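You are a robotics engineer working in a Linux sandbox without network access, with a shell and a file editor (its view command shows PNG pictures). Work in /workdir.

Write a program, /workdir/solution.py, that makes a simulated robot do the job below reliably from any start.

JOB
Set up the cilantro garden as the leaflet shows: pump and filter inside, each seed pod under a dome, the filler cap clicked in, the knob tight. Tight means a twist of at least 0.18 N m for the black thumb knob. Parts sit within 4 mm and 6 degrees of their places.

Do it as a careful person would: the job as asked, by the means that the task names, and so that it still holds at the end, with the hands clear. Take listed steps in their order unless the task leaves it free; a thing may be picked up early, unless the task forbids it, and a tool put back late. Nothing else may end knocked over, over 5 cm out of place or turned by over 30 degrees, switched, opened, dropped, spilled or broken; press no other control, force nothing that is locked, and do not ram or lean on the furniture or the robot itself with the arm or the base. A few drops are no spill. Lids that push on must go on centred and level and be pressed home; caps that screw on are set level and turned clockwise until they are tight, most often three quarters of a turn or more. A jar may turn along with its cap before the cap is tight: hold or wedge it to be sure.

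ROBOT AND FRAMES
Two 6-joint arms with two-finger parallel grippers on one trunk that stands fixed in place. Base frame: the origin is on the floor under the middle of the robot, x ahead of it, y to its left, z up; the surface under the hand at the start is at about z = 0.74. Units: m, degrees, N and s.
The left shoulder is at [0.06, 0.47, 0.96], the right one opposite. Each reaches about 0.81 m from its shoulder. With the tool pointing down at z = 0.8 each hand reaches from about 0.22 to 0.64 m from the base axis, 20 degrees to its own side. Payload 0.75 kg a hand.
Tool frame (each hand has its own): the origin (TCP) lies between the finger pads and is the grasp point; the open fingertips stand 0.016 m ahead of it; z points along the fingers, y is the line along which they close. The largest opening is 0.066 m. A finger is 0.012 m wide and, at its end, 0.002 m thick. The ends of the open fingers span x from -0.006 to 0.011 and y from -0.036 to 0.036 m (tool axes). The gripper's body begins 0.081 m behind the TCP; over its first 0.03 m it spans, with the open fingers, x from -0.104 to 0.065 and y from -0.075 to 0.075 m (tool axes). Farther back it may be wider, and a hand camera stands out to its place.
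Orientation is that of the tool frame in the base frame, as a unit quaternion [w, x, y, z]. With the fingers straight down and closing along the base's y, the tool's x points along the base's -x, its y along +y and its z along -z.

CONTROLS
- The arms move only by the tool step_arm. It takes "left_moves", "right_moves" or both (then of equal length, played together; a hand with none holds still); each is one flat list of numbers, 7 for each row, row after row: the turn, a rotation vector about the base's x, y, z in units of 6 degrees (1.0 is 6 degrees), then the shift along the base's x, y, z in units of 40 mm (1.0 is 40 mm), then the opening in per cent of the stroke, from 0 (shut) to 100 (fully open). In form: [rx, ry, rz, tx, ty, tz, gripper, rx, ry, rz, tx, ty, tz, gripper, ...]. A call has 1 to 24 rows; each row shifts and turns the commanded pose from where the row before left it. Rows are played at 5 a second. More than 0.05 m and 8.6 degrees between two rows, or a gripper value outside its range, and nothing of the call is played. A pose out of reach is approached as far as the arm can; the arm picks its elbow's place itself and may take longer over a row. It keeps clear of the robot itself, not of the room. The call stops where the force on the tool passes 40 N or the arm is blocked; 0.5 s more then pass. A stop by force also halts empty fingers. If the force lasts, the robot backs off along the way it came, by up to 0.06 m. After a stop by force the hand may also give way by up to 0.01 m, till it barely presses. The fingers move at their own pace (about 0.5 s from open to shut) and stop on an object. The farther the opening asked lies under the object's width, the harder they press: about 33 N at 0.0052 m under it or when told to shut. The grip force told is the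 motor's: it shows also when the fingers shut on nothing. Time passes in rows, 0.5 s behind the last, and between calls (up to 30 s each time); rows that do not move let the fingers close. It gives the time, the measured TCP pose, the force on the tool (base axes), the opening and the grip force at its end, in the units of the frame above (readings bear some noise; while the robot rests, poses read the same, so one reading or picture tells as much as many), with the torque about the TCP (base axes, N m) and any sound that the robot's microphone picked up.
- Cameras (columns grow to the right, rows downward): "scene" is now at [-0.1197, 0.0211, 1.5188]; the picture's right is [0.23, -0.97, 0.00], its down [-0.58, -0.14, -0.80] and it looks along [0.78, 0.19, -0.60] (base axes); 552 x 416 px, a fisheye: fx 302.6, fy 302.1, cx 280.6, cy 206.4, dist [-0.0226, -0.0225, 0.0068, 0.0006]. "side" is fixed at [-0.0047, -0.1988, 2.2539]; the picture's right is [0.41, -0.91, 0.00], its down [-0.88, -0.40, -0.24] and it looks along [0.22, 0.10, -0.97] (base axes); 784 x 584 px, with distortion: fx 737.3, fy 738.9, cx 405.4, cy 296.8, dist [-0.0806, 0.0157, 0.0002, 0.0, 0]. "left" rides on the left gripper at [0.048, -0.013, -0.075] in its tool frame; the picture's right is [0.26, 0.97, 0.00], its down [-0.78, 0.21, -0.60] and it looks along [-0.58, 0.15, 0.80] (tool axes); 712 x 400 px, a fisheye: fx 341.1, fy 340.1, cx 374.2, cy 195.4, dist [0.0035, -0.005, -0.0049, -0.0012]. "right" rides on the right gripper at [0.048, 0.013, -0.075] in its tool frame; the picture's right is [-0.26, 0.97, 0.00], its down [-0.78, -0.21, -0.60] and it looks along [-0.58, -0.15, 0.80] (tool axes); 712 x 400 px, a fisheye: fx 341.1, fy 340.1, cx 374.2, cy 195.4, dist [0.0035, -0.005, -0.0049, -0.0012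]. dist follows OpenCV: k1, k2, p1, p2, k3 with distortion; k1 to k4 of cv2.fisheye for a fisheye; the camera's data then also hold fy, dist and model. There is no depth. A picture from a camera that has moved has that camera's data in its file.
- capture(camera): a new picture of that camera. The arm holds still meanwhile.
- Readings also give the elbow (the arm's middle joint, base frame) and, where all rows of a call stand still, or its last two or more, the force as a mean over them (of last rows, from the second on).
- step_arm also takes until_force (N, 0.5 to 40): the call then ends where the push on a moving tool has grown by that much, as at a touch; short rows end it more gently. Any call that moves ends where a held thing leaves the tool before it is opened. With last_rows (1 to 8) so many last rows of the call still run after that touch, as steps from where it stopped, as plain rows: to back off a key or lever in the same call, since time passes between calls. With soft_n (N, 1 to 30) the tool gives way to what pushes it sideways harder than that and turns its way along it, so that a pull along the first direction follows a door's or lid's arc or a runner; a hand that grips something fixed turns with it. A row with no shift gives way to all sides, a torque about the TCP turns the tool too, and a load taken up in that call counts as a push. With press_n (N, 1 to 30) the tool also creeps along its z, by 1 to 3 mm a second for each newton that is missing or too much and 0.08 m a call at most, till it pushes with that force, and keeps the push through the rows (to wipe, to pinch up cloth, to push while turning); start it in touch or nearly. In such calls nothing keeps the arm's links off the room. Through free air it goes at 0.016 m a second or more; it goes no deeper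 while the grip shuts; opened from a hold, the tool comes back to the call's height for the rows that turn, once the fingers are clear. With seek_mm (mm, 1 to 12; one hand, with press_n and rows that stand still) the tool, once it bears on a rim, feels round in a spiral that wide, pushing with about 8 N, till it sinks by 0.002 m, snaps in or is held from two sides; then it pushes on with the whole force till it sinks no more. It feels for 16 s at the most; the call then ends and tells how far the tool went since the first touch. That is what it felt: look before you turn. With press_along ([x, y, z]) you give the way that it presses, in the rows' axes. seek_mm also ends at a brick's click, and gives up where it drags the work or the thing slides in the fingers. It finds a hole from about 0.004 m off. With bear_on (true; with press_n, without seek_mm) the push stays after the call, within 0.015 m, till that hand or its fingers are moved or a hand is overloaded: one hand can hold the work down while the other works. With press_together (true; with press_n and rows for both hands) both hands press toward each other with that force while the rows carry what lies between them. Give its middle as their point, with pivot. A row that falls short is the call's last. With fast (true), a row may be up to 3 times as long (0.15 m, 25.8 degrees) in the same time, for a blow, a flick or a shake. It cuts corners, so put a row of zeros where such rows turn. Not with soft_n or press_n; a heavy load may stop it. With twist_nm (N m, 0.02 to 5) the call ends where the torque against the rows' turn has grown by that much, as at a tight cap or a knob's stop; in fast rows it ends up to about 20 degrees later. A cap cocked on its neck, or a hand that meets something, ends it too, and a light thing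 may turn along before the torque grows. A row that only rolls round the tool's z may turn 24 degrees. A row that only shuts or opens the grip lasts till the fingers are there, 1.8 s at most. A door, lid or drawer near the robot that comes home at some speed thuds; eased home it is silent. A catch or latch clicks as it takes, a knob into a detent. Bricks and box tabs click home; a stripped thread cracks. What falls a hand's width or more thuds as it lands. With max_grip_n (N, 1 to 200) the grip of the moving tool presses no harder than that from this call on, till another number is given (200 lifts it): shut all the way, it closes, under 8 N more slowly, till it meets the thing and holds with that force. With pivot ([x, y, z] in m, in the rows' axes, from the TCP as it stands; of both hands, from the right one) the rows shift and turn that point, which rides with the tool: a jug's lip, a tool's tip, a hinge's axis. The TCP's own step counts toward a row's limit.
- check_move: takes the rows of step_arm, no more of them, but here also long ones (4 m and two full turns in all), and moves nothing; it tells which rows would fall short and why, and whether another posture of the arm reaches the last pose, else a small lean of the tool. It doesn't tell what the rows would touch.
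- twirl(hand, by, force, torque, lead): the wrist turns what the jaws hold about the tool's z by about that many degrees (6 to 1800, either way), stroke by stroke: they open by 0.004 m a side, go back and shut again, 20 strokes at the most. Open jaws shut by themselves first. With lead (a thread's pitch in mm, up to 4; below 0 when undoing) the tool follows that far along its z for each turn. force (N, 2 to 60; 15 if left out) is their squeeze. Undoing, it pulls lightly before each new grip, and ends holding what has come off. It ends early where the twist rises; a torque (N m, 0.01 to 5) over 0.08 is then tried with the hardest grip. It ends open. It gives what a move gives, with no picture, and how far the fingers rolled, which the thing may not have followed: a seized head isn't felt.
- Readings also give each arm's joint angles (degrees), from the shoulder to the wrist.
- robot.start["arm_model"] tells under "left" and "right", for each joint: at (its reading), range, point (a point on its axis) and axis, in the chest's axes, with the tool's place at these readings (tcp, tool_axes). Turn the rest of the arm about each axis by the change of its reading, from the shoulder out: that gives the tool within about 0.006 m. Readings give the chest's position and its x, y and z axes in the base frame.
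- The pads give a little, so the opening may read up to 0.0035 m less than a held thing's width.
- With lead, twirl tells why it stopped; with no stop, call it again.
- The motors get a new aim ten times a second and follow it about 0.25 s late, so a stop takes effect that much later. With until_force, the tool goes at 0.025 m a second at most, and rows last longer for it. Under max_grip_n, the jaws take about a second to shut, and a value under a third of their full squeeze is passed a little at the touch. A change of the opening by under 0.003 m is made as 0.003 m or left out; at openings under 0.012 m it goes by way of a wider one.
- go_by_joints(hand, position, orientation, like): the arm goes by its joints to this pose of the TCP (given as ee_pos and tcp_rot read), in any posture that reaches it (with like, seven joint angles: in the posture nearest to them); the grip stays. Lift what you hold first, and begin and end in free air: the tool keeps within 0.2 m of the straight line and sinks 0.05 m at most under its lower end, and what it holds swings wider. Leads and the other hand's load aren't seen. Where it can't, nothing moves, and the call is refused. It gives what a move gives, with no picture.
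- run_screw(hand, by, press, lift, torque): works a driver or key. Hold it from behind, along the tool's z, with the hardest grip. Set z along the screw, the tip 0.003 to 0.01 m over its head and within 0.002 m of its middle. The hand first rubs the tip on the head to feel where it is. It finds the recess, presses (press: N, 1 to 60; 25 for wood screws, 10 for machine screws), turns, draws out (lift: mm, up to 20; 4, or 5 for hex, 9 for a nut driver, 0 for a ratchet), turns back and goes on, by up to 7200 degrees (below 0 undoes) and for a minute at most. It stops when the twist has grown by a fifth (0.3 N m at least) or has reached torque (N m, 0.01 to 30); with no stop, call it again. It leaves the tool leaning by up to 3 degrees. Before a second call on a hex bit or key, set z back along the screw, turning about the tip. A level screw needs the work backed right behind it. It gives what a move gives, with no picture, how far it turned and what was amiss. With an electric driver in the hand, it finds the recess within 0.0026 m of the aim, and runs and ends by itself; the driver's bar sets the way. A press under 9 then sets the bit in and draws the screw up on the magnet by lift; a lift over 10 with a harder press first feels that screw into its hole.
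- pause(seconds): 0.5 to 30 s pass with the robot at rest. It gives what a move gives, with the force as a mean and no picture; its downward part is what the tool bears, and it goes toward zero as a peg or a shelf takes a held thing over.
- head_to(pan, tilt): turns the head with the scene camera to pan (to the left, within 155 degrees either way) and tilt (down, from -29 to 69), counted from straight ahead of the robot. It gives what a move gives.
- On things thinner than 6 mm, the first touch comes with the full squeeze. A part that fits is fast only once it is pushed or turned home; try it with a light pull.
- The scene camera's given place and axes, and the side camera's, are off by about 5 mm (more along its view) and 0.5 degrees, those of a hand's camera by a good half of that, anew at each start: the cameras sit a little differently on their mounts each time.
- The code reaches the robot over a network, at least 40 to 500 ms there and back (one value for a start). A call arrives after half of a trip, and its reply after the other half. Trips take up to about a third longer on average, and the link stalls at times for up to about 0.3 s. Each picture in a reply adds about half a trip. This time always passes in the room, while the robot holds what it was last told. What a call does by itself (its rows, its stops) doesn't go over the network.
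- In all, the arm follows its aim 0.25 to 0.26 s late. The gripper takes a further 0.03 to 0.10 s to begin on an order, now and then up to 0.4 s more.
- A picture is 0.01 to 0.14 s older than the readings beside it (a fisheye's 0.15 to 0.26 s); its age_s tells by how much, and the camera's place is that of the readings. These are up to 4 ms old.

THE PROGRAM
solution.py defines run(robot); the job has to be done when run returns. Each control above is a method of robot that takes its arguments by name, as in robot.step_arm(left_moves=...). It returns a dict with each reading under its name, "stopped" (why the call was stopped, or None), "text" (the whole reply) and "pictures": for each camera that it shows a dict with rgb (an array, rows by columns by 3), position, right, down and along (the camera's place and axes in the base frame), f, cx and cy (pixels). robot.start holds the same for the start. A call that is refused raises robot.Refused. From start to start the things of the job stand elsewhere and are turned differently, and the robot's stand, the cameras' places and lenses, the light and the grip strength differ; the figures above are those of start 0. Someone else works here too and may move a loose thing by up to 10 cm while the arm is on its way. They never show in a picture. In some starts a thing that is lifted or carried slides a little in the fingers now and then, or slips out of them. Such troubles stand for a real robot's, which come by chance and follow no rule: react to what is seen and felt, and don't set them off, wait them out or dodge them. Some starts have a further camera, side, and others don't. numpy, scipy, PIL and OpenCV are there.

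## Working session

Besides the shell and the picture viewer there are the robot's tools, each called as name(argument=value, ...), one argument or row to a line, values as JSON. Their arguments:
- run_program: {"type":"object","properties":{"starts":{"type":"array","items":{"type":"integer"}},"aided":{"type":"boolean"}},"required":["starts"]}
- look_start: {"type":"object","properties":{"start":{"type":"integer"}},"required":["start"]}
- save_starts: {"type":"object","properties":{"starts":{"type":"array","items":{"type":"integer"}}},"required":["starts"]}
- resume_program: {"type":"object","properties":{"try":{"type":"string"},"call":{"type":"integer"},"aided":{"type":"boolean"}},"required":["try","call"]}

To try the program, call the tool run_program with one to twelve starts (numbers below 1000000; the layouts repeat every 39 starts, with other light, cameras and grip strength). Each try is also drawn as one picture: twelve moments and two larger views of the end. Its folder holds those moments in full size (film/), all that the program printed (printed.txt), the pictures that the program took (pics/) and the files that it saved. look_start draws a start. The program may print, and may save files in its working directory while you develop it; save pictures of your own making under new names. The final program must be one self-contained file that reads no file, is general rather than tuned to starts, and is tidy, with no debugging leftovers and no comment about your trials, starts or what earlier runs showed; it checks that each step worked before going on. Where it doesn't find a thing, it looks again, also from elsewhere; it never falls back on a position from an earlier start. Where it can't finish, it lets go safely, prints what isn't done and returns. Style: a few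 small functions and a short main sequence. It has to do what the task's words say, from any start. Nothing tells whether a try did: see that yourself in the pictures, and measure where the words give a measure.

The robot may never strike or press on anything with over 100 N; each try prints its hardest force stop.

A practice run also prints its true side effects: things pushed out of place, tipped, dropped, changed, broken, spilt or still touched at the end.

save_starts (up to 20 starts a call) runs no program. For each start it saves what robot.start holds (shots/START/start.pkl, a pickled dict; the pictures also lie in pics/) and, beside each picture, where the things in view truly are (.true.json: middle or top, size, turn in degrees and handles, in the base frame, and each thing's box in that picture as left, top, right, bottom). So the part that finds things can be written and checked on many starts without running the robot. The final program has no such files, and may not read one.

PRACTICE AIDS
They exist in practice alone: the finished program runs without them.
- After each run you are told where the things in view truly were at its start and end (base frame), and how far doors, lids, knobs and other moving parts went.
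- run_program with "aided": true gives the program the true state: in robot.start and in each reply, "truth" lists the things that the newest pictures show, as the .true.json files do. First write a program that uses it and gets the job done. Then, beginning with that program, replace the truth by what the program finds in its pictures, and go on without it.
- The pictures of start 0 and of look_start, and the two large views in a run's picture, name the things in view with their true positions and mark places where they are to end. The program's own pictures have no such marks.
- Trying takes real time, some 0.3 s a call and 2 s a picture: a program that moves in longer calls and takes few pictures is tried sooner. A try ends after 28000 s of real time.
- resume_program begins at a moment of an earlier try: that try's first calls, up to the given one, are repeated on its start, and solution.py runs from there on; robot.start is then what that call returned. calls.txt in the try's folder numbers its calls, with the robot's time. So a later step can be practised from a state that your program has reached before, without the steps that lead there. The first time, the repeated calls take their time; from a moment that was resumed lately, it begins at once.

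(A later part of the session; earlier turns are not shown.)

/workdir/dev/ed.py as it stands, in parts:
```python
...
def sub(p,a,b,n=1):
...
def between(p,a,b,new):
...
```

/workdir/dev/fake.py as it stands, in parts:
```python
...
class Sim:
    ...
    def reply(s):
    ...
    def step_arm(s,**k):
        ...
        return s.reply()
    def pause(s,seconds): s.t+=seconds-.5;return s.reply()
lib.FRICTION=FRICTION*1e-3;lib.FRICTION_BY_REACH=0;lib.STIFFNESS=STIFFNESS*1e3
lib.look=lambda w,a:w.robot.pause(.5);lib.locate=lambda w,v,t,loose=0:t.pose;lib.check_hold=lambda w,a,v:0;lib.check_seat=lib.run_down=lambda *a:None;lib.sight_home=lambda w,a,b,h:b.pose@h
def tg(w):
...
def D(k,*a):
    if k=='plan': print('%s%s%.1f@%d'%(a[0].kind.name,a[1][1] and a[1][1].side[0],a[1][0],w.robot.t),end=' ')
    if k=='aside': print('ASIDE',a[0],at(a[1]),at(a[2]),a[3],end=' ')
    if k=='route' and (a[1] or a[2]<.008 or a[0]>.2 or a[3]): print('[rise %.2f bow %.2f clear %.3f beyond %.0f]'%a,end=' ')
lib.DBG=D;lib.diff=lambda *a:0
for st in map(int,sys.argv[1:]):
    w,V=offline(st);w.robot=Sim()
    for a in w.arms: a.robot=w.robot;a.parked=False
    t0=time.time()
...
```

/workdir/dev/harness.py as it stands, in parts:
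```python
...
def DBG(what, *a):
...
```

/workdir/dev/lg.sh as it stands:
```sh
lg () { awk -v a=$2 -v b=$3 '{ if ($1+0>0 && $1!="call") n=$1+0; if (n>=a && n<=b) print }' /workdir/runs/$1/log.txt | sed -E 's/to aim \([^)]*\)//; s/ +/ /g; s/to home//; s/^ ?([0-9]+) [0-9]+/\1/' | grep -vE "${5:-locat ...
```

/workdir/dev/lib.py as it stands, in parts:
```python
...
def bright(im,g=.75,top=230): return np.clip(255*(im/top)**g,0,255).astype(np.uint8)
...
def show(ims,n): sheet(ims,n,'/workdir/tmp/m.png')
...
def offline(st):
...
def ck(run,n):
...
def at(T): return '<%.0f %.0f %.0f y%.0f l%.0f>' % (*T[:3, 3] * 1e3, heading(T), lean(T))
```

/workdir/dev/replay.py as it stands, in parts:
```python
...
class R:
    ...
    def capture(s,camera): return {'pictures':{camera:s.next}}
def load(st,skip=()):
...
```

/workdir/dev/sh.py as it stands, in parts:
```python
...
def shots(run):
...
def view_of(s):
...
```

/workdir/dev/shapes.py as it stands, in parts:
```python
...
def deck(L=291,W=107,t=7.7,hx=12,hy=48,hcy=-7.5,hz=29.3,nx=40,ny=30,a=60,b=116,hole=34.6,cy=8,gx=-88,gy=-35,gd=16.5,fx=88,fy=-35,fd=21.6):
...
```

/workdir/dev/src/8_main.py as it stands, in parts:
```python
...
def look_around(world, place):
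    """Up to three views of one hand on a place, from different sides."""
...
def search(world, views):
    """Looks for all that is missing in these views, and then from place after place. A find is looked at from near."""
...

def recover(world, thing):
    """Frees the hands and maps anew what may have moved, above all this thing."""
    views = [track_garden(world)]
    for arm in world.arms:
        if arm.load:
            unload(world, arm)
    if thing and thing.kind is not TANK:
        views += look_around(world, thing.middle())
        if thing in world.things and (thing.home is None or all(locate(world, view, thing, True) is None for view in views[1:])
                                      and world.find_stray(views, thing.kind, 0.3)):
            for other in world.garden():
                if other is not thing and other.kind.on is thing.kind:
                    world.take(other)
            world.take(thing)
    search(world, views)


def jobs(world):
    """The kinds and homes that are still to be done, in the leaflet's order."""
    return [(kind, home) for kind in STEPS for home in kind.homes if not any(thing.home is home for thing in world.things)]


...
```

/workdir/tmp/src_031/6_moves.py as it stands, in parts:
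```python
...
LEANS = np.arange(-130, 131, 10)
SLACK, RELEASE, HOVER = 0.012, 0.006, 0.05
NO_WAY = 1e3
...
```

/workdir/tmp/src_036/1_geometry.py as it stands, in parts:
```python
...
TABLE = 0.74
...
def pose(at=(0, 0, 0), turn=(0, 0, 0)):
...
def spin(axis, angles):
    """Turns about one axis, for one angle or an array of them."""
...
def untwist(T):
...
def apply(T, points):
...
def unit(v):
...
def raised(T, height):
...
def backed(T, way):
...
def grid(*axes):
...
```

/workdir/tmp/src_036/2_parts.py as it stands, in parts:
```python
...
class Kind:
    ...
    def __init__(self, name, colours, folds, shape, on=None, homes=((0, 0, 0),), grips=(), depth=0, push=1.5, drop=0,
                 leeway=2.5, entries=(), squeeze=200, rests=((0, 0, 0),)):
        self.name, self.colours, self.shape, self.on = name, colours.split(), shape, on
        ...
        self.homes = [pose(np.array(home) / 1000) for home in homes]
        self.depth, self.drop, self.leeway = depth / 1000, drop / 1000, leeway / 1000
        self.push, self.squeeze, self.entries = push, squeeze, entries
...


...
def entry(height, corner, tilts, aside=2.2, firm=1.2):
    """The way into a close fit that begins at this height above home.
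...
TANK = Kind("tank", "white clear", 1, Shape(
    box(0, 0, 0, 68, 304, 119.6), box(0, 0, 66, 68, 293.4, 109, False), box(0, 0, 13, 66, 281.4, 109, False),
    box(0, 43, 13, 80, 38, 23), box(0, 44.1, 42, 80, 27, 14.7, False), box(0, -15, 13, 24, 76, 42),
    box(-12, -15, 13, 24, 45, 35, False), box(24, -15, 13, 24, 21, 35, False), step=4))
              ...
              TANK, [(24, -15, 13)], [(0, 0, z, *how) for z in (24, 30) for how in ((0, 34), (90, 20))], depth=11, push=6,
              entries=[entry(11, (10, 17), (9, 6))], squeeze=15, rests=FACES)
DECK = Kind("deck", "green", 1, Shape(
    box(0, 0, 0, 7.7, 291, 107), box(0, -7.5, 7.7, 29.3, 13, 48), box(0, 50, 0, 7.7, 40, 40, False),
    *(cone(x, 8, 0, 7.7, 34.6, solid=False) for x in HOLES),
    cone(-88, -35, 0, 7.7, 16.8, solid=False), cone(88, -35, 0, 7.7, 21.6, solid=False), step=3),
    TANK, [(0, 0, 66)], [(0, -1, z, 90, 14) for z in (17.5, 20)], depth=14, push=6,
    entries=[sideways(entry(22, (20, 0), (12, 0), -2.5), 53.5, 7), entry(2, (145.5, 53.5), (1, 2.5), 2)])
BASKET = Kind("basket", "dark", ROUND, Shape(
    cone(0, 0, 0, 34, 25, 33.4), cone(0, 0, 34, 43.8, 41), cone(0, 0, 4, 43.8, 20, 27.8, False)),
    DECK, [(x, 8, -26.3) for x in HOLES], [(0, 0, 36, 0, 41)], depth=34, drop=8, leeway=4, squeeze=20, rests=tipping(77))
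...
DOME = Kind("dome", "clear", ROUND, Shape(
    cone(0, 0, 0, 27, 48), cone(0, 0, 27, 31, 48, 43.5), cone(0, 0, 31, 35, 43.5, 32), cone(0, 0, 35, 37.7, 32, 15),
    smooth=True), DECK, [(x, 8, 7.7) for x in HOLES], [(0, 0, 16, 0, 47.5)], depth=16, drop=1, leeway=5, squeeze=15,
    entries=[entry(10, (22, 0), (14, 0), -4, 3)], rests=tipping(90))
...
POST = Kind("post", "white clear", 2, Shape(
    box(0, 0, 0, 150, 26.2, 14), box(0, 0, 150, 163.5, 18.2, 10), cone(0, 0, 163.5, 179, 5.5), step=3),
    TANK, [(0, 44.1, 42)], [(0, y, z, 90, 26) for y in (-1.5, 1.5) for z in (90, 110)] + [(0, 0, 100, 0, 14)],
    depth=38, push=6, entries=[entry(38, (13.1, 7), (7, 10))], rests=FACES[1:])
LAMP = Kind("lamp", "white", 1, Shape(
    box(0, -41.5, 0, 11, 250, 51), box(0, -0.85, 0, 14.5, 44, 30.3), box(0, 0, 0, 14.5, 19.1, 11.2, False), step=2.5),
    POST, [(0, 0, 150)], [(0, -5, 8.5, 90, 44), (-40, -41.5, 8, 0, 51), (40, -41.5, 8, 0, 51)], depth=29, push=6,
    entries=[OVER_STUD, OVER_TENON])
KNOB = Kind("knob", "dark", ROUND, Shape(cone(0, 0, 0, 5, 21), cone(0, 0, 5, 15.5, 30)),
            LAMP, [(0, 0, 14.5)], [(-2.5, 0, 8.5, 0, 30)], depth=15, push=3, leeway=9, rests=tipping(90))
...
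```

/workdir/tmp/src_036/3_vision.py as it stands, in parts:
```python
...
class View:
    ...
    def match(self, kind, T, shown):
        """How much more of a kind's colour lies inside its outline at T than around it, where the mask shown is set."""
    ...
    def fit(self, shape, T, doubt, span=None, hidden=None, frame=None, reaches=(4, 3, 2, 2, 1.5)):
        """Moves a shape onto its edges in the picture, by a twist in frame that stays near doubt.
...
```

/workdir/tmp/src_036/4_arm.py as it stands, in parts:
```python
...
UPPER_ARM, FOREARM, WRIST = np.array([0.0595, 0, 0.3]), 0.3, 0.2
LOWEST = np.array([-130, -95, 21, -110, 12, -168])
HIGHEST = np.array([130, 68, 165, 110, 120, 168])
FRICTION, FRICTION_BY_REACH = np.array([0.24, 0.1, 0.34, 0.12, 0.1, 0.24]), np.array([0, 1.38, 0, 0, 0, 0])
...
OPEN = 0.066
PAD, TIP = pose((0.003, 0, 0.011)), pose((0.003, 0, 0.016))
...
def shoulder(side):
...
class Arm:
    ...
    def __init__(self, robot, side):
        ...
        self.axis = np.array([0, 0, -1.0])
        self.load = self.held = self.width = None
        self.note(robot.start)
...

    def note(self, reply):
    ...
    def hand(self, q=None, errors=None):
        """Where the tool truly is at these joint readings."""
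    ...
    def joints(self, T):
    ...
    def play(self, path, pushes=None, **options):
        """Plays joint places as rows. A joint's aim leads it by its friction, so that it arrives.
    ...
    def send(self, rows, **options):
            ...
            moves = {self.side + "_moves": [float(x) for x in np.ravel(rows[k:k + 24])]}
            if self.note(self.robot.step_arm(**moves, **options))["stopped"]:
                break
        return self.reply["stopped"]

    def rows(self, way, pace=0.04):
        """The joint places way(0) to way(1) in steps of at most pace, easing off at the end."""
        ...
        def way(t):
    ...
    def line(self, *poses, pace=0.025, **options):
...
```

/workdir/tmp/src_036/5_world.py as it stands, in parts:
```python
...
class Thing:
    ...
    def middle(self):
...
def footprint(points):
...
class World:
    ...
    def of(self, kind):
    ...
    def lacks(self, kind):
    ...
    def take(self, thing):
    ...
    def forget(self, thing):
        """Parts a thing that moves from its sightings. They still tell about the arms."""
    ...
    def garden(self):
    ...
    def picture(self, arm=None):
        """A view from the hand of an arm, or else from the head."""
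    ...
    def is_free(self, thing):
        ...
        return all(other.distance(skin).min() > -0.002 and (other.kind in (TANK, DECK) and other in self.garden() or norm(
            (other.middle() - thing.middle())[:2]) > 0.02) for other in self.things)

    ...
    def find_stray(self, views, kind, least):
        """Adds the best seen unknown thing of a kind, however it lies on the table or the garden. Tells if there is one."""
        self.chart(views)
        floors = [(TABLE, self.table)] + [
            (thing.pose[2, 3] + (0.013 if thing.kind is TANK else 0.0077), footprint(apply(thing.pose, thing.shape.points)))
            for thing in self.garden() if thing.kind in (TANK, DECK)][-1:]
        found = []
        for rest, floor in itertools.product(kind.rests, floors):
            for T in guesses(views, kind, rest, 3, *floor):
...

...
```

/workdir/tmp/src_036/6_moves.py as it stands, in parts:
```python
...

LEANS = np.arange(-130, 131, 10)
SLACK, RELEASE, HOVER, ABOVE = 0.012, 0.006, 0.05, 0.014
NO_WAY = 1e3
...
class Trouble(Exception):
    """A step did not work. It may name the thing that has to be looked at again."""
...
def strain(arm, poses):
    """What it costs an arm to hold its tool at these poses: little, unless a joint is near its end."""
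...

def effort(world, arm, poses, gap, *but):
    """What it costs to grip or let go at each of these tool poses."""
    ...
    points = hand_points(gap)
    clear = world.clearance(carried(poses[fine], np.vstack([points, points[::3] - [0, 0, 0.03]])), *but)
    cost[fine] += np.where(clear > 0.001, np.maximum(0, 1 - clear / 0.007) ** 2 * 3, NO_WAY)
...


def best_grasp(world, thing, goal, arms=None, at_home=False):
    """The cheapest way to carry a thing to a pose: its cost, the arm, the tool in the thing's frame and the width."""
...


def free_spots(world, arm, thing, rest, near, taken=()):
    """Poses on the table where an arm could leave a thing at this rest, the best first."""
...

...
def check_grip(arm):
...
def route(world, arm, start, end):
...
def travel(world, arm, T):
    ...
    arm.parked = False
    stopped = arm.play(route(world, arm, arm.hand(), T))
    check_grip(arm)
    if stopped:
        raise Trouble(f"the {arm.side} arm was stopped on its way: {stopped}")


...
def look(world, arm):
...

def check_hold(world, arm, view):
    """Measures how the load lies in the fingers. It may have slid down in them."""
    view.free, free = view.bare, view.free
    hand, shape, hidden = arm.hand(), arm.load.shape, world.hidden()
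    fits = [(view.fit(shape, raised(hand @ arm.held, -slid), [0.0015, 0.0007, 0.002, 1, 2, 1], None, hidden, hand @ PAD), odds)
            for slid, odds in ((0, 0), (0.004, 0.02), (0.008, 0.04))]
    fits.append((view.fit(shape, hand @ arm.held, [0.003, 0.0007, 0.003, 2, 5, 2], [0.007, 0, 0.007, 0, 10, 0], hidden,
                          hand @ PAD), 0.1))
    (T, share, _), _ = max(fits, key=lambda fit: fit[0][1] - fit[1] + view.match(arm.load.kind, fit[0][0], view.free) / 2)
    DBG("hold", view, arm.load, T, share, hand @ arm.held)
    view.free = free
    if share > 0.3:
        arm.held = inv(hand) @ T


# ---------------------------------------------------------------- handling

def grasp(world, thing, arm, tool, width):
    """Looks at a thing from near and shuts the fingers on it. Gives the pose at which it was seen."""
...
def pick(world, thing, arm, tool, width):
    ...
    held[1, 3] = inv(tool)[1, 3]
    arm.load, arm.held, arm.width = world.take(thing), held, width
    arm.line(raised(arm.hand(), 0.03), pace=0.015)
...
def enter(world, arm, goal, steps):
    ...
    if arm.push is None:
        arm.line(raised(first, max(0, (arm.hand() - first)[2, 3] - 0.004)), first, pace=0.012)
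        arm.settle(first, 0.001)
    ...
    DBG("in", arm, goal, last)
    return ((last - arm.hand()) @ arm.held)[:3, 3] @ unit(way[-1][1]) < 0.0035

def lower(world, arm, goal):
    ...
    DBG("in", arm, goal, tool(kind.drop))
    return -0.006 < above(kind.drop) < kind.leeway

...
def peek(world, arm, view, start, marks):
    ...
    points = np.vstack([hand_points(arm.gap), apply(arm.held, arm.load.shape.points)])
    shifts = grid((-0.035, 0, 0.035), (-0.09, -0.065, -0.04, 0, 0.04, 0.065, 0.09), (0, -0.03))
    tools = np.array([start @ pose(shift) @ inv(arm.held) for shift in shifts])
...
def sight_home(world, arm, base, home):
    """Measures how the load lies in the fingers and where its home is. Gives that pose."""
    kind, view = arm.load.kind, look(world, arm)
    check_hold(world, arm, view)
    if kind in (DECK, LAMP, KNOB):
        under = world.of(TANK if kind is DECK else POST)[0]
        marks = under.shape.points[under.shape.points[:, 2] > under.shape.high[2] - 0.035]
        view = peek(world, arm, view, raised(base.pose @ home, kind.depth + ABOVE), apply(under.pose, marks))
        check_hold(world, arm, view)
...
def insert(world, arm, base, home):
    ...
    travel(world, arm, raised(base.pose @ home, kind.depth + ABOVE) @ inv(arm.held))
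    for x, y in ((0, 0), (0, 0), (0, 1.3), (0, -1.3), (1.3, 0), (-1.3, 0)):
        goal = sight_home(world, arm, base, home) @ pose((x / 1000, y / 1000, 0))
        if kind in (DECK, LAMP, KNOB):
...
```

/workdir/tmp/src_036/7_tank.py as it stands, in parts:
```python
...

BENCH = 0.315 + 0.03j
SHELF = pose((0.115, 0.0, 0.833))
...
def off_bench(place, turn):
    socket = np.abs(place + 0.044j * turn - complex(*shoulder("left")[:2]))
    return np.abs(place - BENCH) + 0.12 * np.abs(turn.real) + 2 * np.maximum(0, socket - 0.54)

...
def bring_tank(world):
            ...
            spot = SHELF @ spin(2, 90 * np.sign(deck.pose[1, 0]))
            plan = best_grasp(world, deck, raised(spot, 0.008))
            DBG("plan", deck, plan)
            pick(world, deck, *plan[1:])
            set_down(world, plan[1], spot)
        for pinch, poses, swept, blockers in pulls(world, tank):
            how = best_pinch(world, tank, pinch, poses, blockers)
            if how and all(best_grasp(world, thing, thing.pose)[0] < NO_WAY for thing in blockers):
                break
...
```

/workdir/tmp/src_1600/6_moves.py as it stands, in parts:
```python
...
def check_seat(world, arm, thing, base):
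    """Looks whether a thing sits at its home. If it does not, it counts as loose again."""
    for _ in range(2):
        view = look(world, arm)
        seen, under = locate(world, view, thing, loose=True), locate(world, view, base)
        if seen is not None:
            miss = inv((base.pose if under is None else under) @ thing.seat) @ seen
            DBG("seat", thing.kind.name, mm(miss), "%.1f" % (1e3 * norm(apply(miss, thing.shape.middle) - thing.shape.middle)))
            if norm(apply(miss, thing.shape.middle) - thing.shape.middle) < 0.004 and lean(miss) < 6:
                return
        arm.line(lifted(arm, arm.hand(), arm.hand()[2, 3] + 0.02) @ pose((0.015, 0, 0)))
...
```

```bash
cd /workdir/dev; . ~/.env; cat ed.py; cat build.py; python - <<'E'
from ed import *
sub(4,"LOWEST = np.array([-130, -95, 21, -110, 12, -168])\nHIGHEST = np.array([130, 68, 165, 110, 120, 168])","LOWEST = np.array([-130, -95, 28, -110, 11, -168])\nHIGHEST = np.array([130, 73, 165, 110, 120, 168])")
sub(4,'''            if self.note(self.robot.step_arm(**moves, **options))["stopped"]:
                break
''','''            if self.note(self.robot.step_arm(**moves, **options))["stopped"]:
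                break
            if "out of reach" in self.reply["text"]:
                self.note(self.robot.pause(seconds=1))
''')
sub(2,"leeway=2.5, entries=(), squeeze=200,","leeway=2.5, hover=0, entries=(), squeeze=200,")
sub(2,"self.depth, self.drop, self.leeway = depth / 1000, drop / 1000, leeway / 1000","self.depth, self.drop, self.leeway, self.hover = np.array([depth, drop, leeway, hover or depth + 14]) / 1000")
sub(2,"entries=[entry(11, (10, 17), (9, 6))], squeeze=15,","hover=44, entries=[entry(11, (10, 17), (9, 6))], squeeze=15,")
s=open('src/6_moves.py').read().replace("kind.depth + ABOVE","kind.hover").replace("SLACK, RELEASE, HOVER, ABOVE = 0.012, 0.006, 0.05, 0.014","SLACK, RELEASE, HOVER = 0.012, 0.006, 0.05");open('src/6_moves.py','w').write(s)
sub(6,"LEANS = np.arange(-130, 131, 10)\n","")
sub(6,"def effort(world, arm, poses, gap, *but):","def effort(world, arm, poses, gap, *but, slack=0.0):")
sub(6,"points[::3] - [0, 0, 0.03]])), *but)","points[::3] - [0, 0, 0.03]])), *but, slack=slack)")
between(6,"def best_grasp(","def free_spots(",'''def best_grasp(world, thing, goal, arms=None, at_home=False, short=0.0):
    """The cheapest way to carry a thing to a pose: its cost, the arm, the tool in the thing's frame and the width.

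    A thing that is hard to get at is gripped a little short, but not for the way to its home."""
    kind, leans, best = thing.kind, np.arange(-130, 131, 5 if short else 10), (NO_WAY, None, None, None)
    for arm, (grip, width) in itertools.product(arms or world.arms, kind.grips):
        tools = backed(kind.turns[:, None] @ grip @ spin(1, 180 - leans) @ inv(PAD), short)
        if strain(arm, thing.pose @ tools).min() < NO_WAY:
            pick = effort(world, arm, thing.pose @ tools, min(OPEN, width + SLACK), slack=3 * short)
            place = effort(world, arm, goal @ tools, width + RELEASE, thing, slack=3 * short).min(0)
            if at_home:
                place[leans != 0 if kind is KNOB else tools[0, :, 2, 0] < -0.55] = NO_WAY
                place += 6 * (kind is LAMP and grip[0, 3] != 0)
            cost = pick + place + 40 * np.abs(grip[:3, 3] - kind.shape.middle) @ [1, 1, 1 if kind is POST else 4] + 3e3 * short
            k = np.unravel_index(cost.argmin(), cost.shape)
            if cost[k] < best[0]:
                best = cost[k], arm, tools[k], width
    return best if best[1] or at_home or short else best_grasp(world, thing, goal, arms, short=0.003)


''')
sub(6,'''    stopped = arm.play(route(world, arm, arm.hand(), T))
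    check_grip(arm)
    if stopped:
        raise Trouble(f"the {arm.side} arm was stopped on its way: {stopped}")
''','''    for _ in range(2):
        stopped = arm.play(route(world, arm, arm.hand(), T))
        check_grip(arm)
        if stopped:
            raise Trouble(f"the {arm.side} arm was stopped on its way: {stopped}")
        if norm((arm.hand() - T)[:3, 3]) < 0.035:
            return
''')
between(6,"def check_hold(","# ---------------------------------------------------------------- handling",'''def check_hold(world, arm, view):
    """Measures how the load lies in the fingers, where it may have slid or turned. Tells whether it was made out."""
    view.free, free = view.bare, view.free
    kind, pads, known, hidden = arm.load.kind, arm.hand() @ PAD, arm.hand() @ arm.held, world.hidden()
    fits = [(view.fit(kind.shape, raised(known, -slid), [0.0015, 0.0007, 0.002, 1, 2, 1], None, hidden, pads), 5 * slid)
            for slid in (0, 0.004, 0.008)]
    for angle in (0, 18, -18, 36, -36) if kind is not DOME and max(fit[0][1] for fit in fits) < 0.62 else (0,):
        fits.append((view.fit(kind.shape, pads @ spin(1, angle) @ inv(pads) @ known, [0.003, 0.0007, 0.003, 2, 5, 2],
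                              [0.007, 0, 0.007, 0, 10, 0], hidden, pads), 0.1 + abs(angle) / 400))
    (T, share, _), _ = max(fits, key=lambda fit: fit[0][1] - fit[1] + view.match(kind, fit[0][0], view.free) / 2)
    DBG("hold", view, arm.load, T, share, known)
    view.free = free
    if share > 0.3:
        arm.held = inv(arm.hand()) @ T
    return share > 0.3 or kind is DOME


''')
sub(6,'''        arm.line(raised(first, max(0, (arm.hand() - first)[2, 3] - 0.004)), first, pace=0.012)''','''        arm.line(pose((first @ arm.held)[:3, 2] * max(0, (arm.hand() - first)[2, 3] - 0.004)) @ first, first, pace=0.012)''')
sub(6,'''    return ((last - arm.hand()) @ arm.held)[:3, 3] @ unit(way[-1][1]) < 0.0035''','''    return (((last - arm.hand()) @ arm.held)[:3, 3] - [0, 0, max(0, arm.force[2] - 4) / 3000]) @ unit(way[-1][1]) < 0.0035''')
sub(6,'''    return -0.006 < above(kind.drop) < kind.leeway''','''    return -0.006 < above(kind.drop) < kind.leeway and norm(((arm.hand() - tool(0)) @ arm.held)[:2, 3]) < 0.005''')
sub(6,'''    shifts = grid((-0.035, 0, 0.035), (-0.09, -0.065, -0.04, 0, 0.04, 0.065, 0.09), (0, -0.03))''','''    shifts = grid((-0.08, -0.035, 0, 0.035, 0.08), (-0.09, -0.065, -0.04, 0, 0.04, 0.065, 0.09), (0, -0.03, 0.03))''')
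sub(6,'''    kind, view = arm.load.kind, look(world, arm)
    check_hold(world, arm, view)
    if kind in''','''    kind, view = arm.load.kind, look(world, arm)
    if not check_hold(world, arm, view) or norm(untwist(arm.grasp @ arm.held)[3:]) > 16:
        raise Trouble(f"the {kind.name} lies askew in the fingers", arm.load)
    if kind in''')
sub(6,"    arm.load, arm.held, arm.width = world.take(thing), held, width","    arm.load, arm.held, arm.grasp, arm.width = world.take(thing), held, tool, width")
sub(4,"self.load = self.held = self.width = None","self.load = self.held = self.grasp = self.width = None")
sub(6,'''    for x, y in ((0, 0), (0, 0), (0, 1.3), (0, -1.3), (1.3, 0), (-1.3, 0)):
        goal = sight_home(world, arm, base, home) @ pose((x / 1000, y / 1000, 0))''','''    for x, y in ((0, 0), (0, 0), (0, 1), (0, -1), (1, 0), (-1, 0)):
        goal = sight_home(world, arm, base, home) @ pose(np.array([x, y, 0]) * (0.0025 if kind is DOME else 0.0013))''')
sub(5,"(other.middle() - thing.middle())[:2]) > 0.02)","(other.middle() - thing.middle()) * [1, 1, 0.66]) > 0.02)")
sub(5,'''        floors = [(TABLE, self.table)] + [
            (thing.pose[2, 3] + (0.013 if thing.kind is TANK else 0.0077), footprint(apply(thing.pose, thing.shape.points)))
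            for thing in self.garden() if thing.kind in (TANK, DECK)][-1:]
        found = []
''','''        floors, found = [(TABLE, self.table)], []
        for under, height in ((TANK, 0.013), (DECK, 0.0077), (BASKET, 0.0438)):
            things = [thing for thing in self.garden() if thing.kind is under]
            if things and (under is not TANK or self.lacks(DECK) or self.of(DECK)[0].home is None):
                area = footprint(np.vstack([apply(thing.pose, thing.shape.points) for thing in things]))
                floors.append((things[0].pose[2, 3] + height, area))
''')
between(8,"def recover(","def jobs(",'''def recover(world, thing):
    """Frees the hands and maps anew what may have moved, above all this thing."""
    views = [track_garden(world)]
    for arm in world.arms:
        if arm.load:
            unload(world, arm)
    if thing and thing.kind is not TANK:
        views += look_around(world, thing.middle())
    if thing in world.things and thing.kind is not TANK:
        seen = [T for T in (locate(world, view, thing, True) for view in views[1:]) if T is not None]
        if thing.home is None and len(seen) > 1 and thing.kind is not DOME:
            world.forget(thing)
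            thing.pose = seen[0]
        elif thing.home is None or not seen and (thing.kind is not DOME or world.find_stray(views, DOME, 0.3)):
            for other in [other for other in world.garden() if other.kind.on is thing.kind] + [thing]:
                world.take(other)
    search(world, views)


''')
sub(7,'''            plan = best_grasp(world, deck, raised(spot, 0.008))
            DBG("plan", deck, plan)
            pick(world, deck, *plan[1:])
''','''            plan = best_grasp(world, deck, raised(spot, 0.008))
            DBG("plan", deck, plan)
            if plan[0] >= NO_WAY:
                put_aside(world, deck, (BENCH.real, np.sign(deck.pose[1, 3]) * 0.3, 0), then=raised(spot, 0.008))
                continue
            pick(world, deck, *plan[1:])
''')
sub(7,"2 * np.maximum(0, socket - 0.54)","2 * np.maximum(0, socket - 0.535)")
E
grep -n "LEANS\|ABOVE" src/* ; time python fake.py 47 2 4
```

```text
import glob
def P(n): return glob.glob(f'/workdir/dev/src/{n}_*.py')[0] if isinstance(n,int) else n
def sub(p,a,b,n=1):
    p=P(p);s=open(p).read();assert a in s,(p,a);open(p,'w').write(s.replace(a,b,n))
def between(p,a,b,new):
    p=P(p);s=open(p).read();i=s.index(a);j=s.index(b,i) if b else len(s);open(p,'w').write(s[:i]+new+s[j:])
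"""build.py [ck=runs/NNN/ckXXXX.bin] [stop=name] [extra=file] | final"""
import glob,sys,base64,re
o=dict(a.split('=') if '=' in a else (a,1) for a in sys.argv[1:])
src=''.join(open(f).read() for f in sorted(glob.glob('/workdir/dev/src/[1-8]_*.py')))
if 'final' in o:
    src=''.join(l for l in src.splitlines(True) if not l.strip().startswith('DBG(')).replace('def main(robot)','def run(robot)').rstrip()+'\n'
else:
    h=open('/workdir/dev/harness.py').read()
    if 'ck' in o:
        f=glob.glob(o['ck'])[0];h=h.replace('CHECKPOINT = None','CHECKPOINT = (%d, %r)'%(int(re.findall(r'ck(\d+)',f)[-1]),base64.b64encode(open(f,'rb').read()).decode()))
    if 'stop' in o: h=h.replace('STOP_AT = None','STOP_AT = %r'%o['stop'])
    src+=h+(open(o['extra']).read() if 'extra' in o else '')
compile(src,'s','exec');open('/workdir/solution.py','w').write(src);print(len(src.splitlines()),'lines',len(src))
deckl2.6@0 pumpl0.6@47 filterl2.5@72 deckl2.6@108 basketr2.3@139 basketr4.8@165 basketr2.3@190 basketl6.5@221 podr2.6@249 podr5.1@275 podr2.6@298 podl5.5@321 domer0.8@352 domer2.9@383 domer1.0@410 [rise 0.02 bow 0.06 clear 0.023 beyond 0] domer3.3@435 gaugel2.1@461 capl2.2@490 [rise 0.02 bow 0.06 clear 0.022 beyond 0] postl7.5@532 lampNone1000.0@579 ASIDE lamp <670 202 740 y170 l0> <507 227 740 y135 l0> left lampl2.7@605 [rise 0.22 bow 0.00 clear 0.028 beyond 0] knobl3.0@642 [rise 0.22 bow 0.00 clear 0.026 beyond 0] 
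 47 calls 346 sim 674 cpu 17
deckl2.6@0 ASIDE cap <474 64 740 y-0 l0> <400 380 740 y0 l0> left ASIDE basket <332 -110 740 y0 l0> <412 -352 740 y0 l0> right ASIDE knob <432 253 740 y0 l0> <416 336 740 y0 l0> left ASIDE pump <409 167 740 y151 l0> <568 360 740 y0 l0> left [rise 0.02 bow 0.06 clear 0.036 beyond 0] ASIDE pod <247 -128 740 y0 l0> <400 -260 740 y0 l0> right ASIDE dome <410 37 740 y-0 l0> <356 -436 740 y0 l0> right [rise 0.24 bow 0.12 clear 0.019 beyond 0] pumpl0.6@211 filterl2.8@238 deckl2.6@265 basketr4.7@301 basketr2.3@332 [rise 0.00 bow 0.06 clear 0.029 beyond 0] basketr3.1@355 basketr2.3@381 podr5.0@403 podr2.6@430 podr3.5@458 podr4.1@484 domer2.8@517 domer0.9@546 [rise 0.00 bow 0.06 clear 0.023 beyond 0] domer1.7@571 [rise 0.00 bow 0.06 clear 0.023 beyond 0] domer2.5@600 [rise 0.02 bow 0.06 clear 0.025 beyond 0] gaugel4.5@627 capl2.1@660 postl8.2@697 lampl4.6@734 [rise 0.22 bow 0.00 clear 0.034 beyond 0] [rise 0.22 bow 0.00 clear 0.024 beyond 0] knobl2.1@771 [rise 0.00 bow 0.12 clear 0.023 beyond 0] [rise 0.22 bow 0.00 clear 0.029 beyond 0] 
 2 calls 427 sim 795 cpu 29
deckl2.6@0 ASIDE pod <369 -109 740 y-0 l0> <376 -396 740 y0 l0> right ASIDE dome <282 -156 740 y-0 l0> <520 -288 740 y0 l0> right pumpl0.7@116 filterl2.7@142 deckl2.6@172 basketr2.3@204 basketr4.9@228 basketr2.3@253 [rise 0.00 bow 0.06 clear 0.030 beyond 0] basketl7.2@275 podr2.6@307 podr5.3@334 podr2.6@359 podr3.7@387 domer0.8@413 domer3.0@442 [rise 0.02 bow 0.06 clear 0.026 beyond 0] domer1.0@470 [rise 0.02 bow 0.06 clear 0.023 beyond 0] domer3.3@495 [rise 0.02 bow 0.06 clear 0.027 beyond 0] gaugel2.8@520 capl2.2@555 [rise 0.00 bow 0.06 clear 0.023 beyond 0] postl7.4@600 lampl2.7@645 [rise 0.22 bow 0.00 clear 0.029 beyond 0] knobl3.5@680 [rise 0.22 bow 0.00 clear 0.029 beyond 0] 
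 4 calls 368 sim 705 cpu 19
real	1m6.822s
user	1m6.078s
sys	0m0.575s
```

```bash
cd /workdir/dev; . ~/.env; cat > t10.py <<'E'
from lib import *
import re,lib
for s in (12,13,14,15,16,17,18,79,81,82,89):
    L=open(f'../runs/036_start{s}/log.txt').read();n=int(re.findall(r'(\d+) +\d+ step +===== filter',L)[0])
    w=ck(f'036_start{s}',n);t=w.of(TANK)[0];so=t.pose@POST.homes[0]
    K=so@LAMP.homes[0]@KNOB.homes[0];a=w.arms[0]
    print(s,at(t.pose),'pulls',len(re.findall(r' pull ',L)),'socket %.3f'%norm((so[:3,3]-shoulder('left'))[:2]),'elbow',[a.joints(raised(K@KNOB.grips[0][0]@spin(2,60)@spin(1,180)@inv(PAD),h))[2].round() for h in (0,.03,.04,.05)])
E
python t10.py
```

```text
12 <316 20 740 y-94 l0> pulls 4 socket 0.544 elbow [np.float64(42.0), np.float64(33.0), np.float64(29.0), np.float64(22.0)]
13 <309 29 740 y93 l0> pulls 2 socket 0.488 elbow [np.float64(68.0), np.float64(62.0), np.float64(60.0), np.float64(58.0)]
14 <315 30 740 y-92 l0> pulls 3 socket 0.533 elbow [np.float64(50.0), np.float64(43.0), np.float64(40.0), np.float64(36.0)]
15 <312 30 740 y-88 l0> pulls 3 socket 0.530 elbow [np.float64(50.0), np.float64(43.0), np.float64(40.0), np.float64(37.0)]
16 <304 28 740 y-90 l0> pulls 2 socket 0.528 elbow [np.float64(52.0), np.float64(45.0), np.float64(42.0), np.float64(39.0)]
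17 <320 35 740 y-96 l0> pulls 3 socket 0.535 elbow [np.float64(48.0), np.float64(41.0), np.float64(38.0), np.float64(34.0)]
18 <318 30 740 y-84 l0> pulls 1 socket 0.529 elbow [np.float64(51.0), np.float64(44.0), np.float64(41.0), np.float64(38.0)]
79 <312 26 740 y89 l0> pulls 3 socket 0.489 elbow [np.float64(69.0), np.float64(64.0), np.float64(62.0), np.float64(60.0)]
81 <316 26 740 y91 l0> pulls 2 socket 0.492 elbow [np.float64(67.0), np.float64(62.0), np.float64(60.0), np.float64(58.0)]
82 <315 41 740 y-88 l0> pulls 2 socket 0.521 elbow [np.float64(56.0), np.float64(50.0), np.float64(48.0), np.float64(45.0)]
89 <305 25 740 y87 l0> pulls 3 socket 0.486 elbow [np.float64(70.0), np.float64(65.0), np.float64(63.0), np.float64(61.0)]
```

```bash
cd /workdir/dev; . ~/.env; python - <<'E'
from ed import *
sub(7,"2 * np.maximum(0, socket - 0.535)","4 * np.maximum(0, socket - 0.532)")
sub(7,"BENCH = 0.315 + 0.03j","BENCH = 0.313 + 0.032j")
sub('fake.py',"    def pause(s,seconds)","    def capture(s,camera): return s.start\n    def pause(s,seconds)")
sub('fake.py',"lib.look=lambda w,a:w.robot.pause(.5);","lib.look=lambda w,a:w.picture(a) if a.load and a.load.kind in (DECK,LAMP,KNOB) else w.robot.pause(.5);")
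sub('fake.py',"lib.check_hold=lambda w,a,v:0;","lib.check_hold=lambda w,a,v:1;")
sub('fake.py',"lib.sight_home=lambda w,a,b,h:b.pose@h","lib.sight_stud=lambda w,v:(0,0,0)")
sub('fake.py',"    if k=='aside'","    if k=='peek': print('PEEK',*a,end=' ')\n    if k=='aside'")
sub('fake.py',"if k=='route' and (a[1] or a[2]<.008 or a[0]>.2 or a[3])","if k=='route' and (a[2]<.008 or a[3])")
sub('fake.py',"    w,V=offline(st);w.robot=Sim()","    w,V=offline(st) if st>=0 else (ck('036_start%d'%-st,48),0);w.robot=Sim()")
sub('fake.py',"a.robot=w.robot;a.parked=False","a.robot=w.robot;a.parked=False;a.note(w.robot.start)")
sub('fake.py',"print('ASIDE',a[0],at(a[1]),at(a[2]),a[3],end=' ')","print('ASIDE',a[0],a[3][0],end=' ')")
sub('fake.py',"print('%s%s%.1f@%d'%(a[0].kind.name,a[1][1] and a[1][1].side[0],a[1][0],w.robot.t),end=' ')","print('%s%s%.1f'%(a[0].kind.name[:4],a[1][1] and a[1][1].side[0].upper(),a[1][0]),end=' ')")
E
(python fake.py -12 -13 -14 -15 -16 -17 > ../tmp/f1.txt 2>&1 &  python fake.py -18 -19 -79 -81 -82 -89 > ../tmp/f2.txt 2>&1; wait); cat ../tmp/f1.txt ../tmp/f2.txt
```

```text
deckR2.6 ASIDE cap l ASIDE pump l pumpL0.6 filtL2.7 deckL2.6 PEEK [0. 0. 0.] 0.22 baskR2.3 baskR4.9 baskR2.3 baskR3.3 podR2.6 podR5.2 podR3.1 podR5.5 domeR0.8 domeR3.0 domeR0.8 domeR1.7 gaugL2.1 capL2.2 postL7.4 lampL5.2 PEEK [-0.035  0.     0.03 ] -0.95 knobL4.2 [rise 0.10 bow 0.00 clear 0.023 beyond 3] PEEK [-0.035  0.04   0.   ] -1.05 
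 -12 calls 392 sim 740 cpu 20
deckL2.6 ASIDE pod r pumpL0.6 filtL2.7 deckL2.6 PEEK [0. 0. 0.] 0.20 baskR4.9 baskR2.5 baskR4.1 baskNone1000.0 ASIDE basket r baskR2.3 podR5.3 podR2.6 podR3.6 podR2.6 domeR2.9 domeR0.8 domeR1.7 domeR1.3 gaugL4.3 capL2.1 postL8.2 lampL6.6 PEEK [ 0.08  0.   -0.03] -0.99 knobL2.1 PEEK [0.   0.04 0.  ] -1.10 
 -13 calls 396 sim 745 cpu 18
deckR2.6 ASIDE post l ASIDE gauge l ASIDE pump l pumpL0.7 filtL2.5 deckL2.6 PEEK [0. 0. 0.] 0.22 baskR2.3 baskR4.9 baskR2.3 baskNone1000.0 ASIDE basket r baskR3.3 podR2.6 podR5.3 podR2.6 podR3.6 domeR0.9 domeR3.0 domeR1.0 domeR1.7 gaugL2.1 capL2.6 postL7.7 lampL10.0 PEEK [ 0.035 -0.04   0.   ] -1.01 knobL2.8 PEEK [-0.035  0.     0.   ] -1.14 
 -14 calls 439 sim 819 cpu 22
deckL2.6 ASIDE dome r pumpL0.7 filtL2.5 deckL2.6 PEEK [0. 0. 0.] 0.28 baskR2.3 baskR5.1 baskR2.4 baskL5.2 podR2.6 podR5.5 podR2.7 podR4.1 domeR0.8 domeR3.1 domeR0.8 domeR4.4 gaugL2.1 capL2.2 postL7.4 lampL10.4 PEEK [ 0.035 -0.04   0.   ] -1.01 knobL2.3 PEEK [0.   0.04 0.  ] -1.08 
 -15 calls 376 sim 684 cpu 16
deckR2.6 ASIDE cap l ASIDE filter l ASIDE pump l pumpL0.6 filtL2.6 deckL2.6 PEEK [0. 0. 0.] 0.21 baskR2.3 baskR5.1 baskR3.0 baskR6.5 podR2.6 podR5.4 podR2.6 podR4.6 domeR0.8 domeR3.1 domeR0.9 domeR6.7 gaugL2.1 capL2.2 postNone1000.0 ASIDE post l postL7.4 lampNone1000.0 ASIDE lamp l lampL2.7 PEEK [-0.035 -0.04  -0.03 ] -0.99 knobL2.3 PEEK [0.   0.04 0.  ] -1.08 
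 -16 calls 455 sim 856 cpu 22
deckL2.6 ASIDE dome r pumpL0.7 filtL2.5 deckL2.6 PEEK [0. 0. 0.] 0.21 baskR2.3 baskR5.0 baskR2.3 baskR3.4 podR2.6 podR5.3 podR2.7 podR7.7 domeR0.8 domeR3.1 domeR0.9 domeNone1000.0 ASIDE dome l domeL0.8 gaugL2.2 capL2.2 postL7.4 lampL2.7 PEEK [-0.035 -0.04  -0.03 ] -1.02 knobL3.5 PEEK [-0.035 -0.04   0.   ] -1.05 
 -17 calls 396 sim 757 cpu 21
deckL2.6 ASIDE cap l pumpL1.0 filtL2.6 deckL2.6 PEEK [0. 0. 0.] 0.21 baskR2.3 baskL3.7 baskR2.3 baskR3.5 podR2.6 podL5.3 podR2.7 podR3.8 domeR0.8 domeR3.6 domeR1.0 domeR1.8 gaugL2.2 capL2.2 postL7.9 lampL2.7 PEEK [ 0.    -0.065 -0.03 ] -0.98 knobL4.1 PEEK [-0.035  0.     0.   ] -1.11 
 -18 calls 371 sim 697 cpu 16
deckR2.6 ASIDE post l ASIDE gauge l pumpNone1000.0 ASIDE pump r pumpR0.8 filtL2.9 deckL2.6 PEEK [0. 0. 0.] 0.22 baskR2.3 baskR4.8 baskR2.3 baskR3.1 podR2.6 podR5.1 podR2.6 podR3.7 domeR0.8 domeR2.9 domeR0.9 domeR1.7 gaugL2.1 capL3.7 postNone1000.0 ASIDE post l postL7.6 lampL3.1 PEEK [-0.035 -0.04  -0.03 ] -1.08 knobL2.5 PEEK [0.   0.04 0.  ] -1.06 
 -19 calls 417 sim 765 cpu 19
deckR2.6 ASIDE post l ASIDE cap l ASIDE pump l pumpL0.6 filtL2.5 deckL2.6 PEEK [0. 0. 0.] 0.25 baskR4.9 baskR2.3 baskR3.3 baskR3.4 podR5.2 podR2.6 podR3.6 podNone1000.0 ASIDE pod r podR2.6 domeR2.9 domeR0.8 domeR1.7 domeR0.9 gaugL4.1 capL2.1 postL8.9 lampL2.7 PEEK [ 0.    -0.065 -0.03 ] -0.98 knobL2.8 PEEK [0.   0.04 0.  ] -1.09 
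 -79 calls 436 sim 838 cpu 25
deckR2.6 ASIDE gauge l ASIDE cap l ASIDE filter l ASIDE basket r ASIDE pump l pumpL0.6 filtL2.6 deckL2.6 PEEK [0. 0. 0.] 0.21 baskR4.9 baskR2.3 baskR3.3 baskR2.3 podR5.2 podR2.6 podR3.7 podR4.9 domeR3.0 domeR0.8 domeR1.7 domeR0.8 gaugL4.5 capL2.1 postNone1000.0 ASIDE post l postL8.2 lampL4.6 PEEK [ 0.   -0.04 -0.03] -1.01 knobL2.2 PEEK [-0.035  0.     0.   ] -1.11 
 -81 calls 459 sim 862 cpu 27
deckL2.6 ASIDE pod r ASIDE dome r pumpL0.7 filtL2.7 deckL2.6 PEEK [0. 0. 0.] 0.23 baskR2.3 baskR4.9 baskR2.3 baskL7.2 podR2.6 podR5.3 podR2.6 podR3.7 domeR0.8 domeR3.0 domeR1.0 domeR3.3 gaugL2.8 capL2.2 postL7.4 lampL2.7 PEEK [-0.08  0.   -0.03] -0.95 knobL3.7 PEEK [-0.035  0.     0.   ] -1.12 
 -82 calls 394 sim 741 cpu 20
deckL2.6 ASIDE knob l ASIDE dome r pumpL0.8 filtNone1000.0 ASIDE filter l filtL2.5 deckL2.6 PEEK [0. 0. 0.] 0.25 baskR4.8 baskR2.3 baskR3.2 baskR2.3 podR5.1 podR2.6 podR3.5 podR2.7 domeR2.9 domeR0.8 domeR1.7 domeR1.0 gaugL4.5 capL2.1 postL8.2 lampL2.6 PEEK [ 0.08  0.   -0.03] -0.99 knobL2.2 PEEK [-0.035  0.     0.   ] -1.12 
 -89 calls 409 sim 781 cpu 23
```

```bash
cd /workdir/dev; . ~/.env; for d in ../runs/036_start*; do echo ${d##*/} $(grep -A3 -E "peek" $d/log.txt | head -5 | grep -E "peek|locate +tank" | head -2| sed -E 's/^ *[0-9]+ +[0-9]+//; s/ +/ /g' | cut -c1-50); done; grep -E "plan +deck" ../runs/036_start{14,15}/log.txt | cut -c1-150; grep -n -E "peek" -B3 ../runs/036_start{14,15}/log.txt | grep -E "hold" | head -3
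```

```text
036_start12 peek [0. 0. 0.] 0.26 locate tank share 1.00 [-0.5 0.0 0.0 | -0.0 -0.0
036_start13 peek [0. 0. 0.] 0.20 locate tank share 1.00 [1.4 0.0 0.0 | 0.0 0.0 -0.
036_start14 peek [0. 0. 0.] 0.22 locate tank share 0.00 [0.0 0.0 0.0 | 0.0 0.0 -0.
036_start15
036_start16 peek [0. 0. 0.] 0.21 locate tank share 1.00 [-0.2 0.1 0.0 | 0.0 -0.0 -
036_start17 peek [0. 0. 0.] 0.21 locate tank share 1.00 [0.4 0.0 -0.0 | -0.0 0.0 -
036_start18 peek [0. 0. 0.] 0.21 locate tank share 1.00 [0.0 0.0 -0.0 | -0.0 0.0 -
036_start19
036_start79 peek [0. 0. 0.] 0.30 locate tank share 0.00 [0.0 0.0 0.0 | 0.0 0.0 -0.
036_start81 peek [0. 0. 0.] 0.21 locate tank share 1.00 [0.3 0.0 0.0 | -0.0 0.0 0.
036_start82 peek [0. 0. 0.] 0.22 locate tank share 0.00 [0.0 0.0 0.0 | 0.0 0.0 0.0
036_start89 peek [0. 0. 0.] 0.25 locate tank share 1.00 [0.5 -0.0 0.0 | 0.0 0.0 -0
../runs/036_start14/log.txt:  48    71 plan    deck <343 -78 740 y-92 l0> cost 2.6 ('right', '<345 -79 771 y178 l180>', 0.014)
../runs/036_start14/log.txt: 197   370 plan    deck <114 -1 833 y-90 l0> cost 2.6 ('left', '<116 -0 864 y-180 l180>', 0.014)
../runs/036_start14/log.txt: 225   416 plan    deck <114 -1 833 y90 l0> cost 2.6 ('left', '<112 -1 864 y-0 l180>', 0.014)
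../runs/036_start15/log.txt:  48    61 plan    deck <301 62 740 y-102 l0> cost 2.6 ('left', '<303 61 771 y168 l180>', 0.014)
../runs/036_start14/log.txt-62- 209   389 hold    deck share 0.91 [0.1 -0.0 0.4 | -0.0 -0.0 0.0]
../runs/036_start14/log.txt-74- 237   436 hold    deck share 0.88 [0.3 0.1 0.2 | 0.1 0.0 0.1]
```

```bash
cd /workdir/dev; . ~/.env; . lg.sh; lg 036_start14 197 215 120 route; python - <<'E'
from sh import *
S=shots('036_start14');print([k for k in S if 200<k<215] if isinstance(S,dict) else S[0].keys() if hasattr(S[0],'keys') else type(S[0]))
E
cat sh.py
```

```text
197 locate filter share 0.87 [-0.4 -2.2 -0.9 | 0.7 1.2 0.2]
197 locate tank share 0.91 [-0.0 -2.1 -0.4 | 0.1 -0.1 0.1]
197 seat filter (0.0 -0.4 -0.5 | -1.3 0.6 0.1) 0.5
197 step ===== deck cpu 60
197 plan deck <114 -1 833 y-90 l0> cost 2.6 ('left', '<116 -0 864 y-180 l180>', 0.014)
200 locate deck share 0.74 [0.4 0.1 0.0 | -0.0 -0.0 -0.1]
205 grip deck left gap 13.6 grip 25.1 [-0.0 -0.9 1.0 | 0.0 -0.3 0.0]
209 hold deck share 0.91 [0.1 -0.0 0.4 | -0.0 -0.0 0.0]
209 peek [0. 0. 0.] 0.22
212 hold deck share 0.89 [0.0 0.0 0.0 | -0.0 0.0 -0.0]
212 locate tank share 0.00 [0.0 0.0 0.0 | 0.0 0.0 -0.0]
Trouble: the tank is not where it was
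214 locate tank share 0.64 [1.1 -2.9 0.1 | 0.0 -0.0 0.2]
dict_keys(['n', 'file', 'lens', 'pose', 'tag', 'items', 'free', 'things', 'truth', 'arm', 'dir'])
"""sh.py run n1 n2 ... [s=scale] [c=WxH] [k=cols] : overlays"""
from lib import *
def shots(run):
    d=glob.glob(f'/workdir/runs/{run}*')[0];S=pickle.load(open(d+'/shots.pkl','rb'))
    for s in S: s['dir']=d
    return S
def view_of(s):
    v=View(dict(s['lens'],rgb=cv2.imread(s['dir']+'/'+s['file'])[...,::-1].copy()));v.pose=s['pose'];v.free=np.unpackbits(s['free'])[:v.free.size].reshape(v.free.shape);return v
if __name__=='__main__':
    o=dict(a.split('=') for a in sys.argv[1:] if '=' in a);a=[x for x in sys.argv[1:] if '=' not in x];ims=[];cache={}
    run=a[0]
    for n in a[1:]:
        if ':' in n: run,n=n.split(':')
        if run not in cache: cache[run]=shots(run)
        S=[s for s in cache[run] if s['file']=='v%04d.jpg'%int(n)];v=view_of(S[-1]);sc=float(o.get('s',1.5))
        if len(S)>1: v.free=np.max([view_of(s).free for s in S],0)
        items=[(BY[k].shape,T) for s in S for k,T in s['items']]
        if 'all' in o: items+=[(BY[k].shape,T) for k,T in S[-1]['things']]
        im=draw(v,[] if 'raw' in o else items,sc)
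        if 'c' in o:
            c=tuple(map(int,o['c'].split('x')));ctr=v.project(apply(items[0][1],items[0][0].middle))*sc if items else np.array([356,200])*sc
            im=cv2.getRectSubPix(im,c,tuple(float(round(x)) for x in ctr))
        ims.append(label(im,run+' '+n+' '+' '.join(s['tag'] for s in S[1:])))
    show(ims,int(o.get('k',2)))
```

```bash
cd /workdir/dev; . ~/.env; python - <<'E'
from sh import *
ims=[]
for run,n in (('036_start14',212),):
    S=[s for s in shots(run) if s['file']=='v%04d.jpg'%n]
    v=view_of(S[0]);im=bright(v.rgb);ims.append(im.copy());im[v.free==0]//=3;ims.append(im)
show(ims,2)
E
```

```text
(no output)
```

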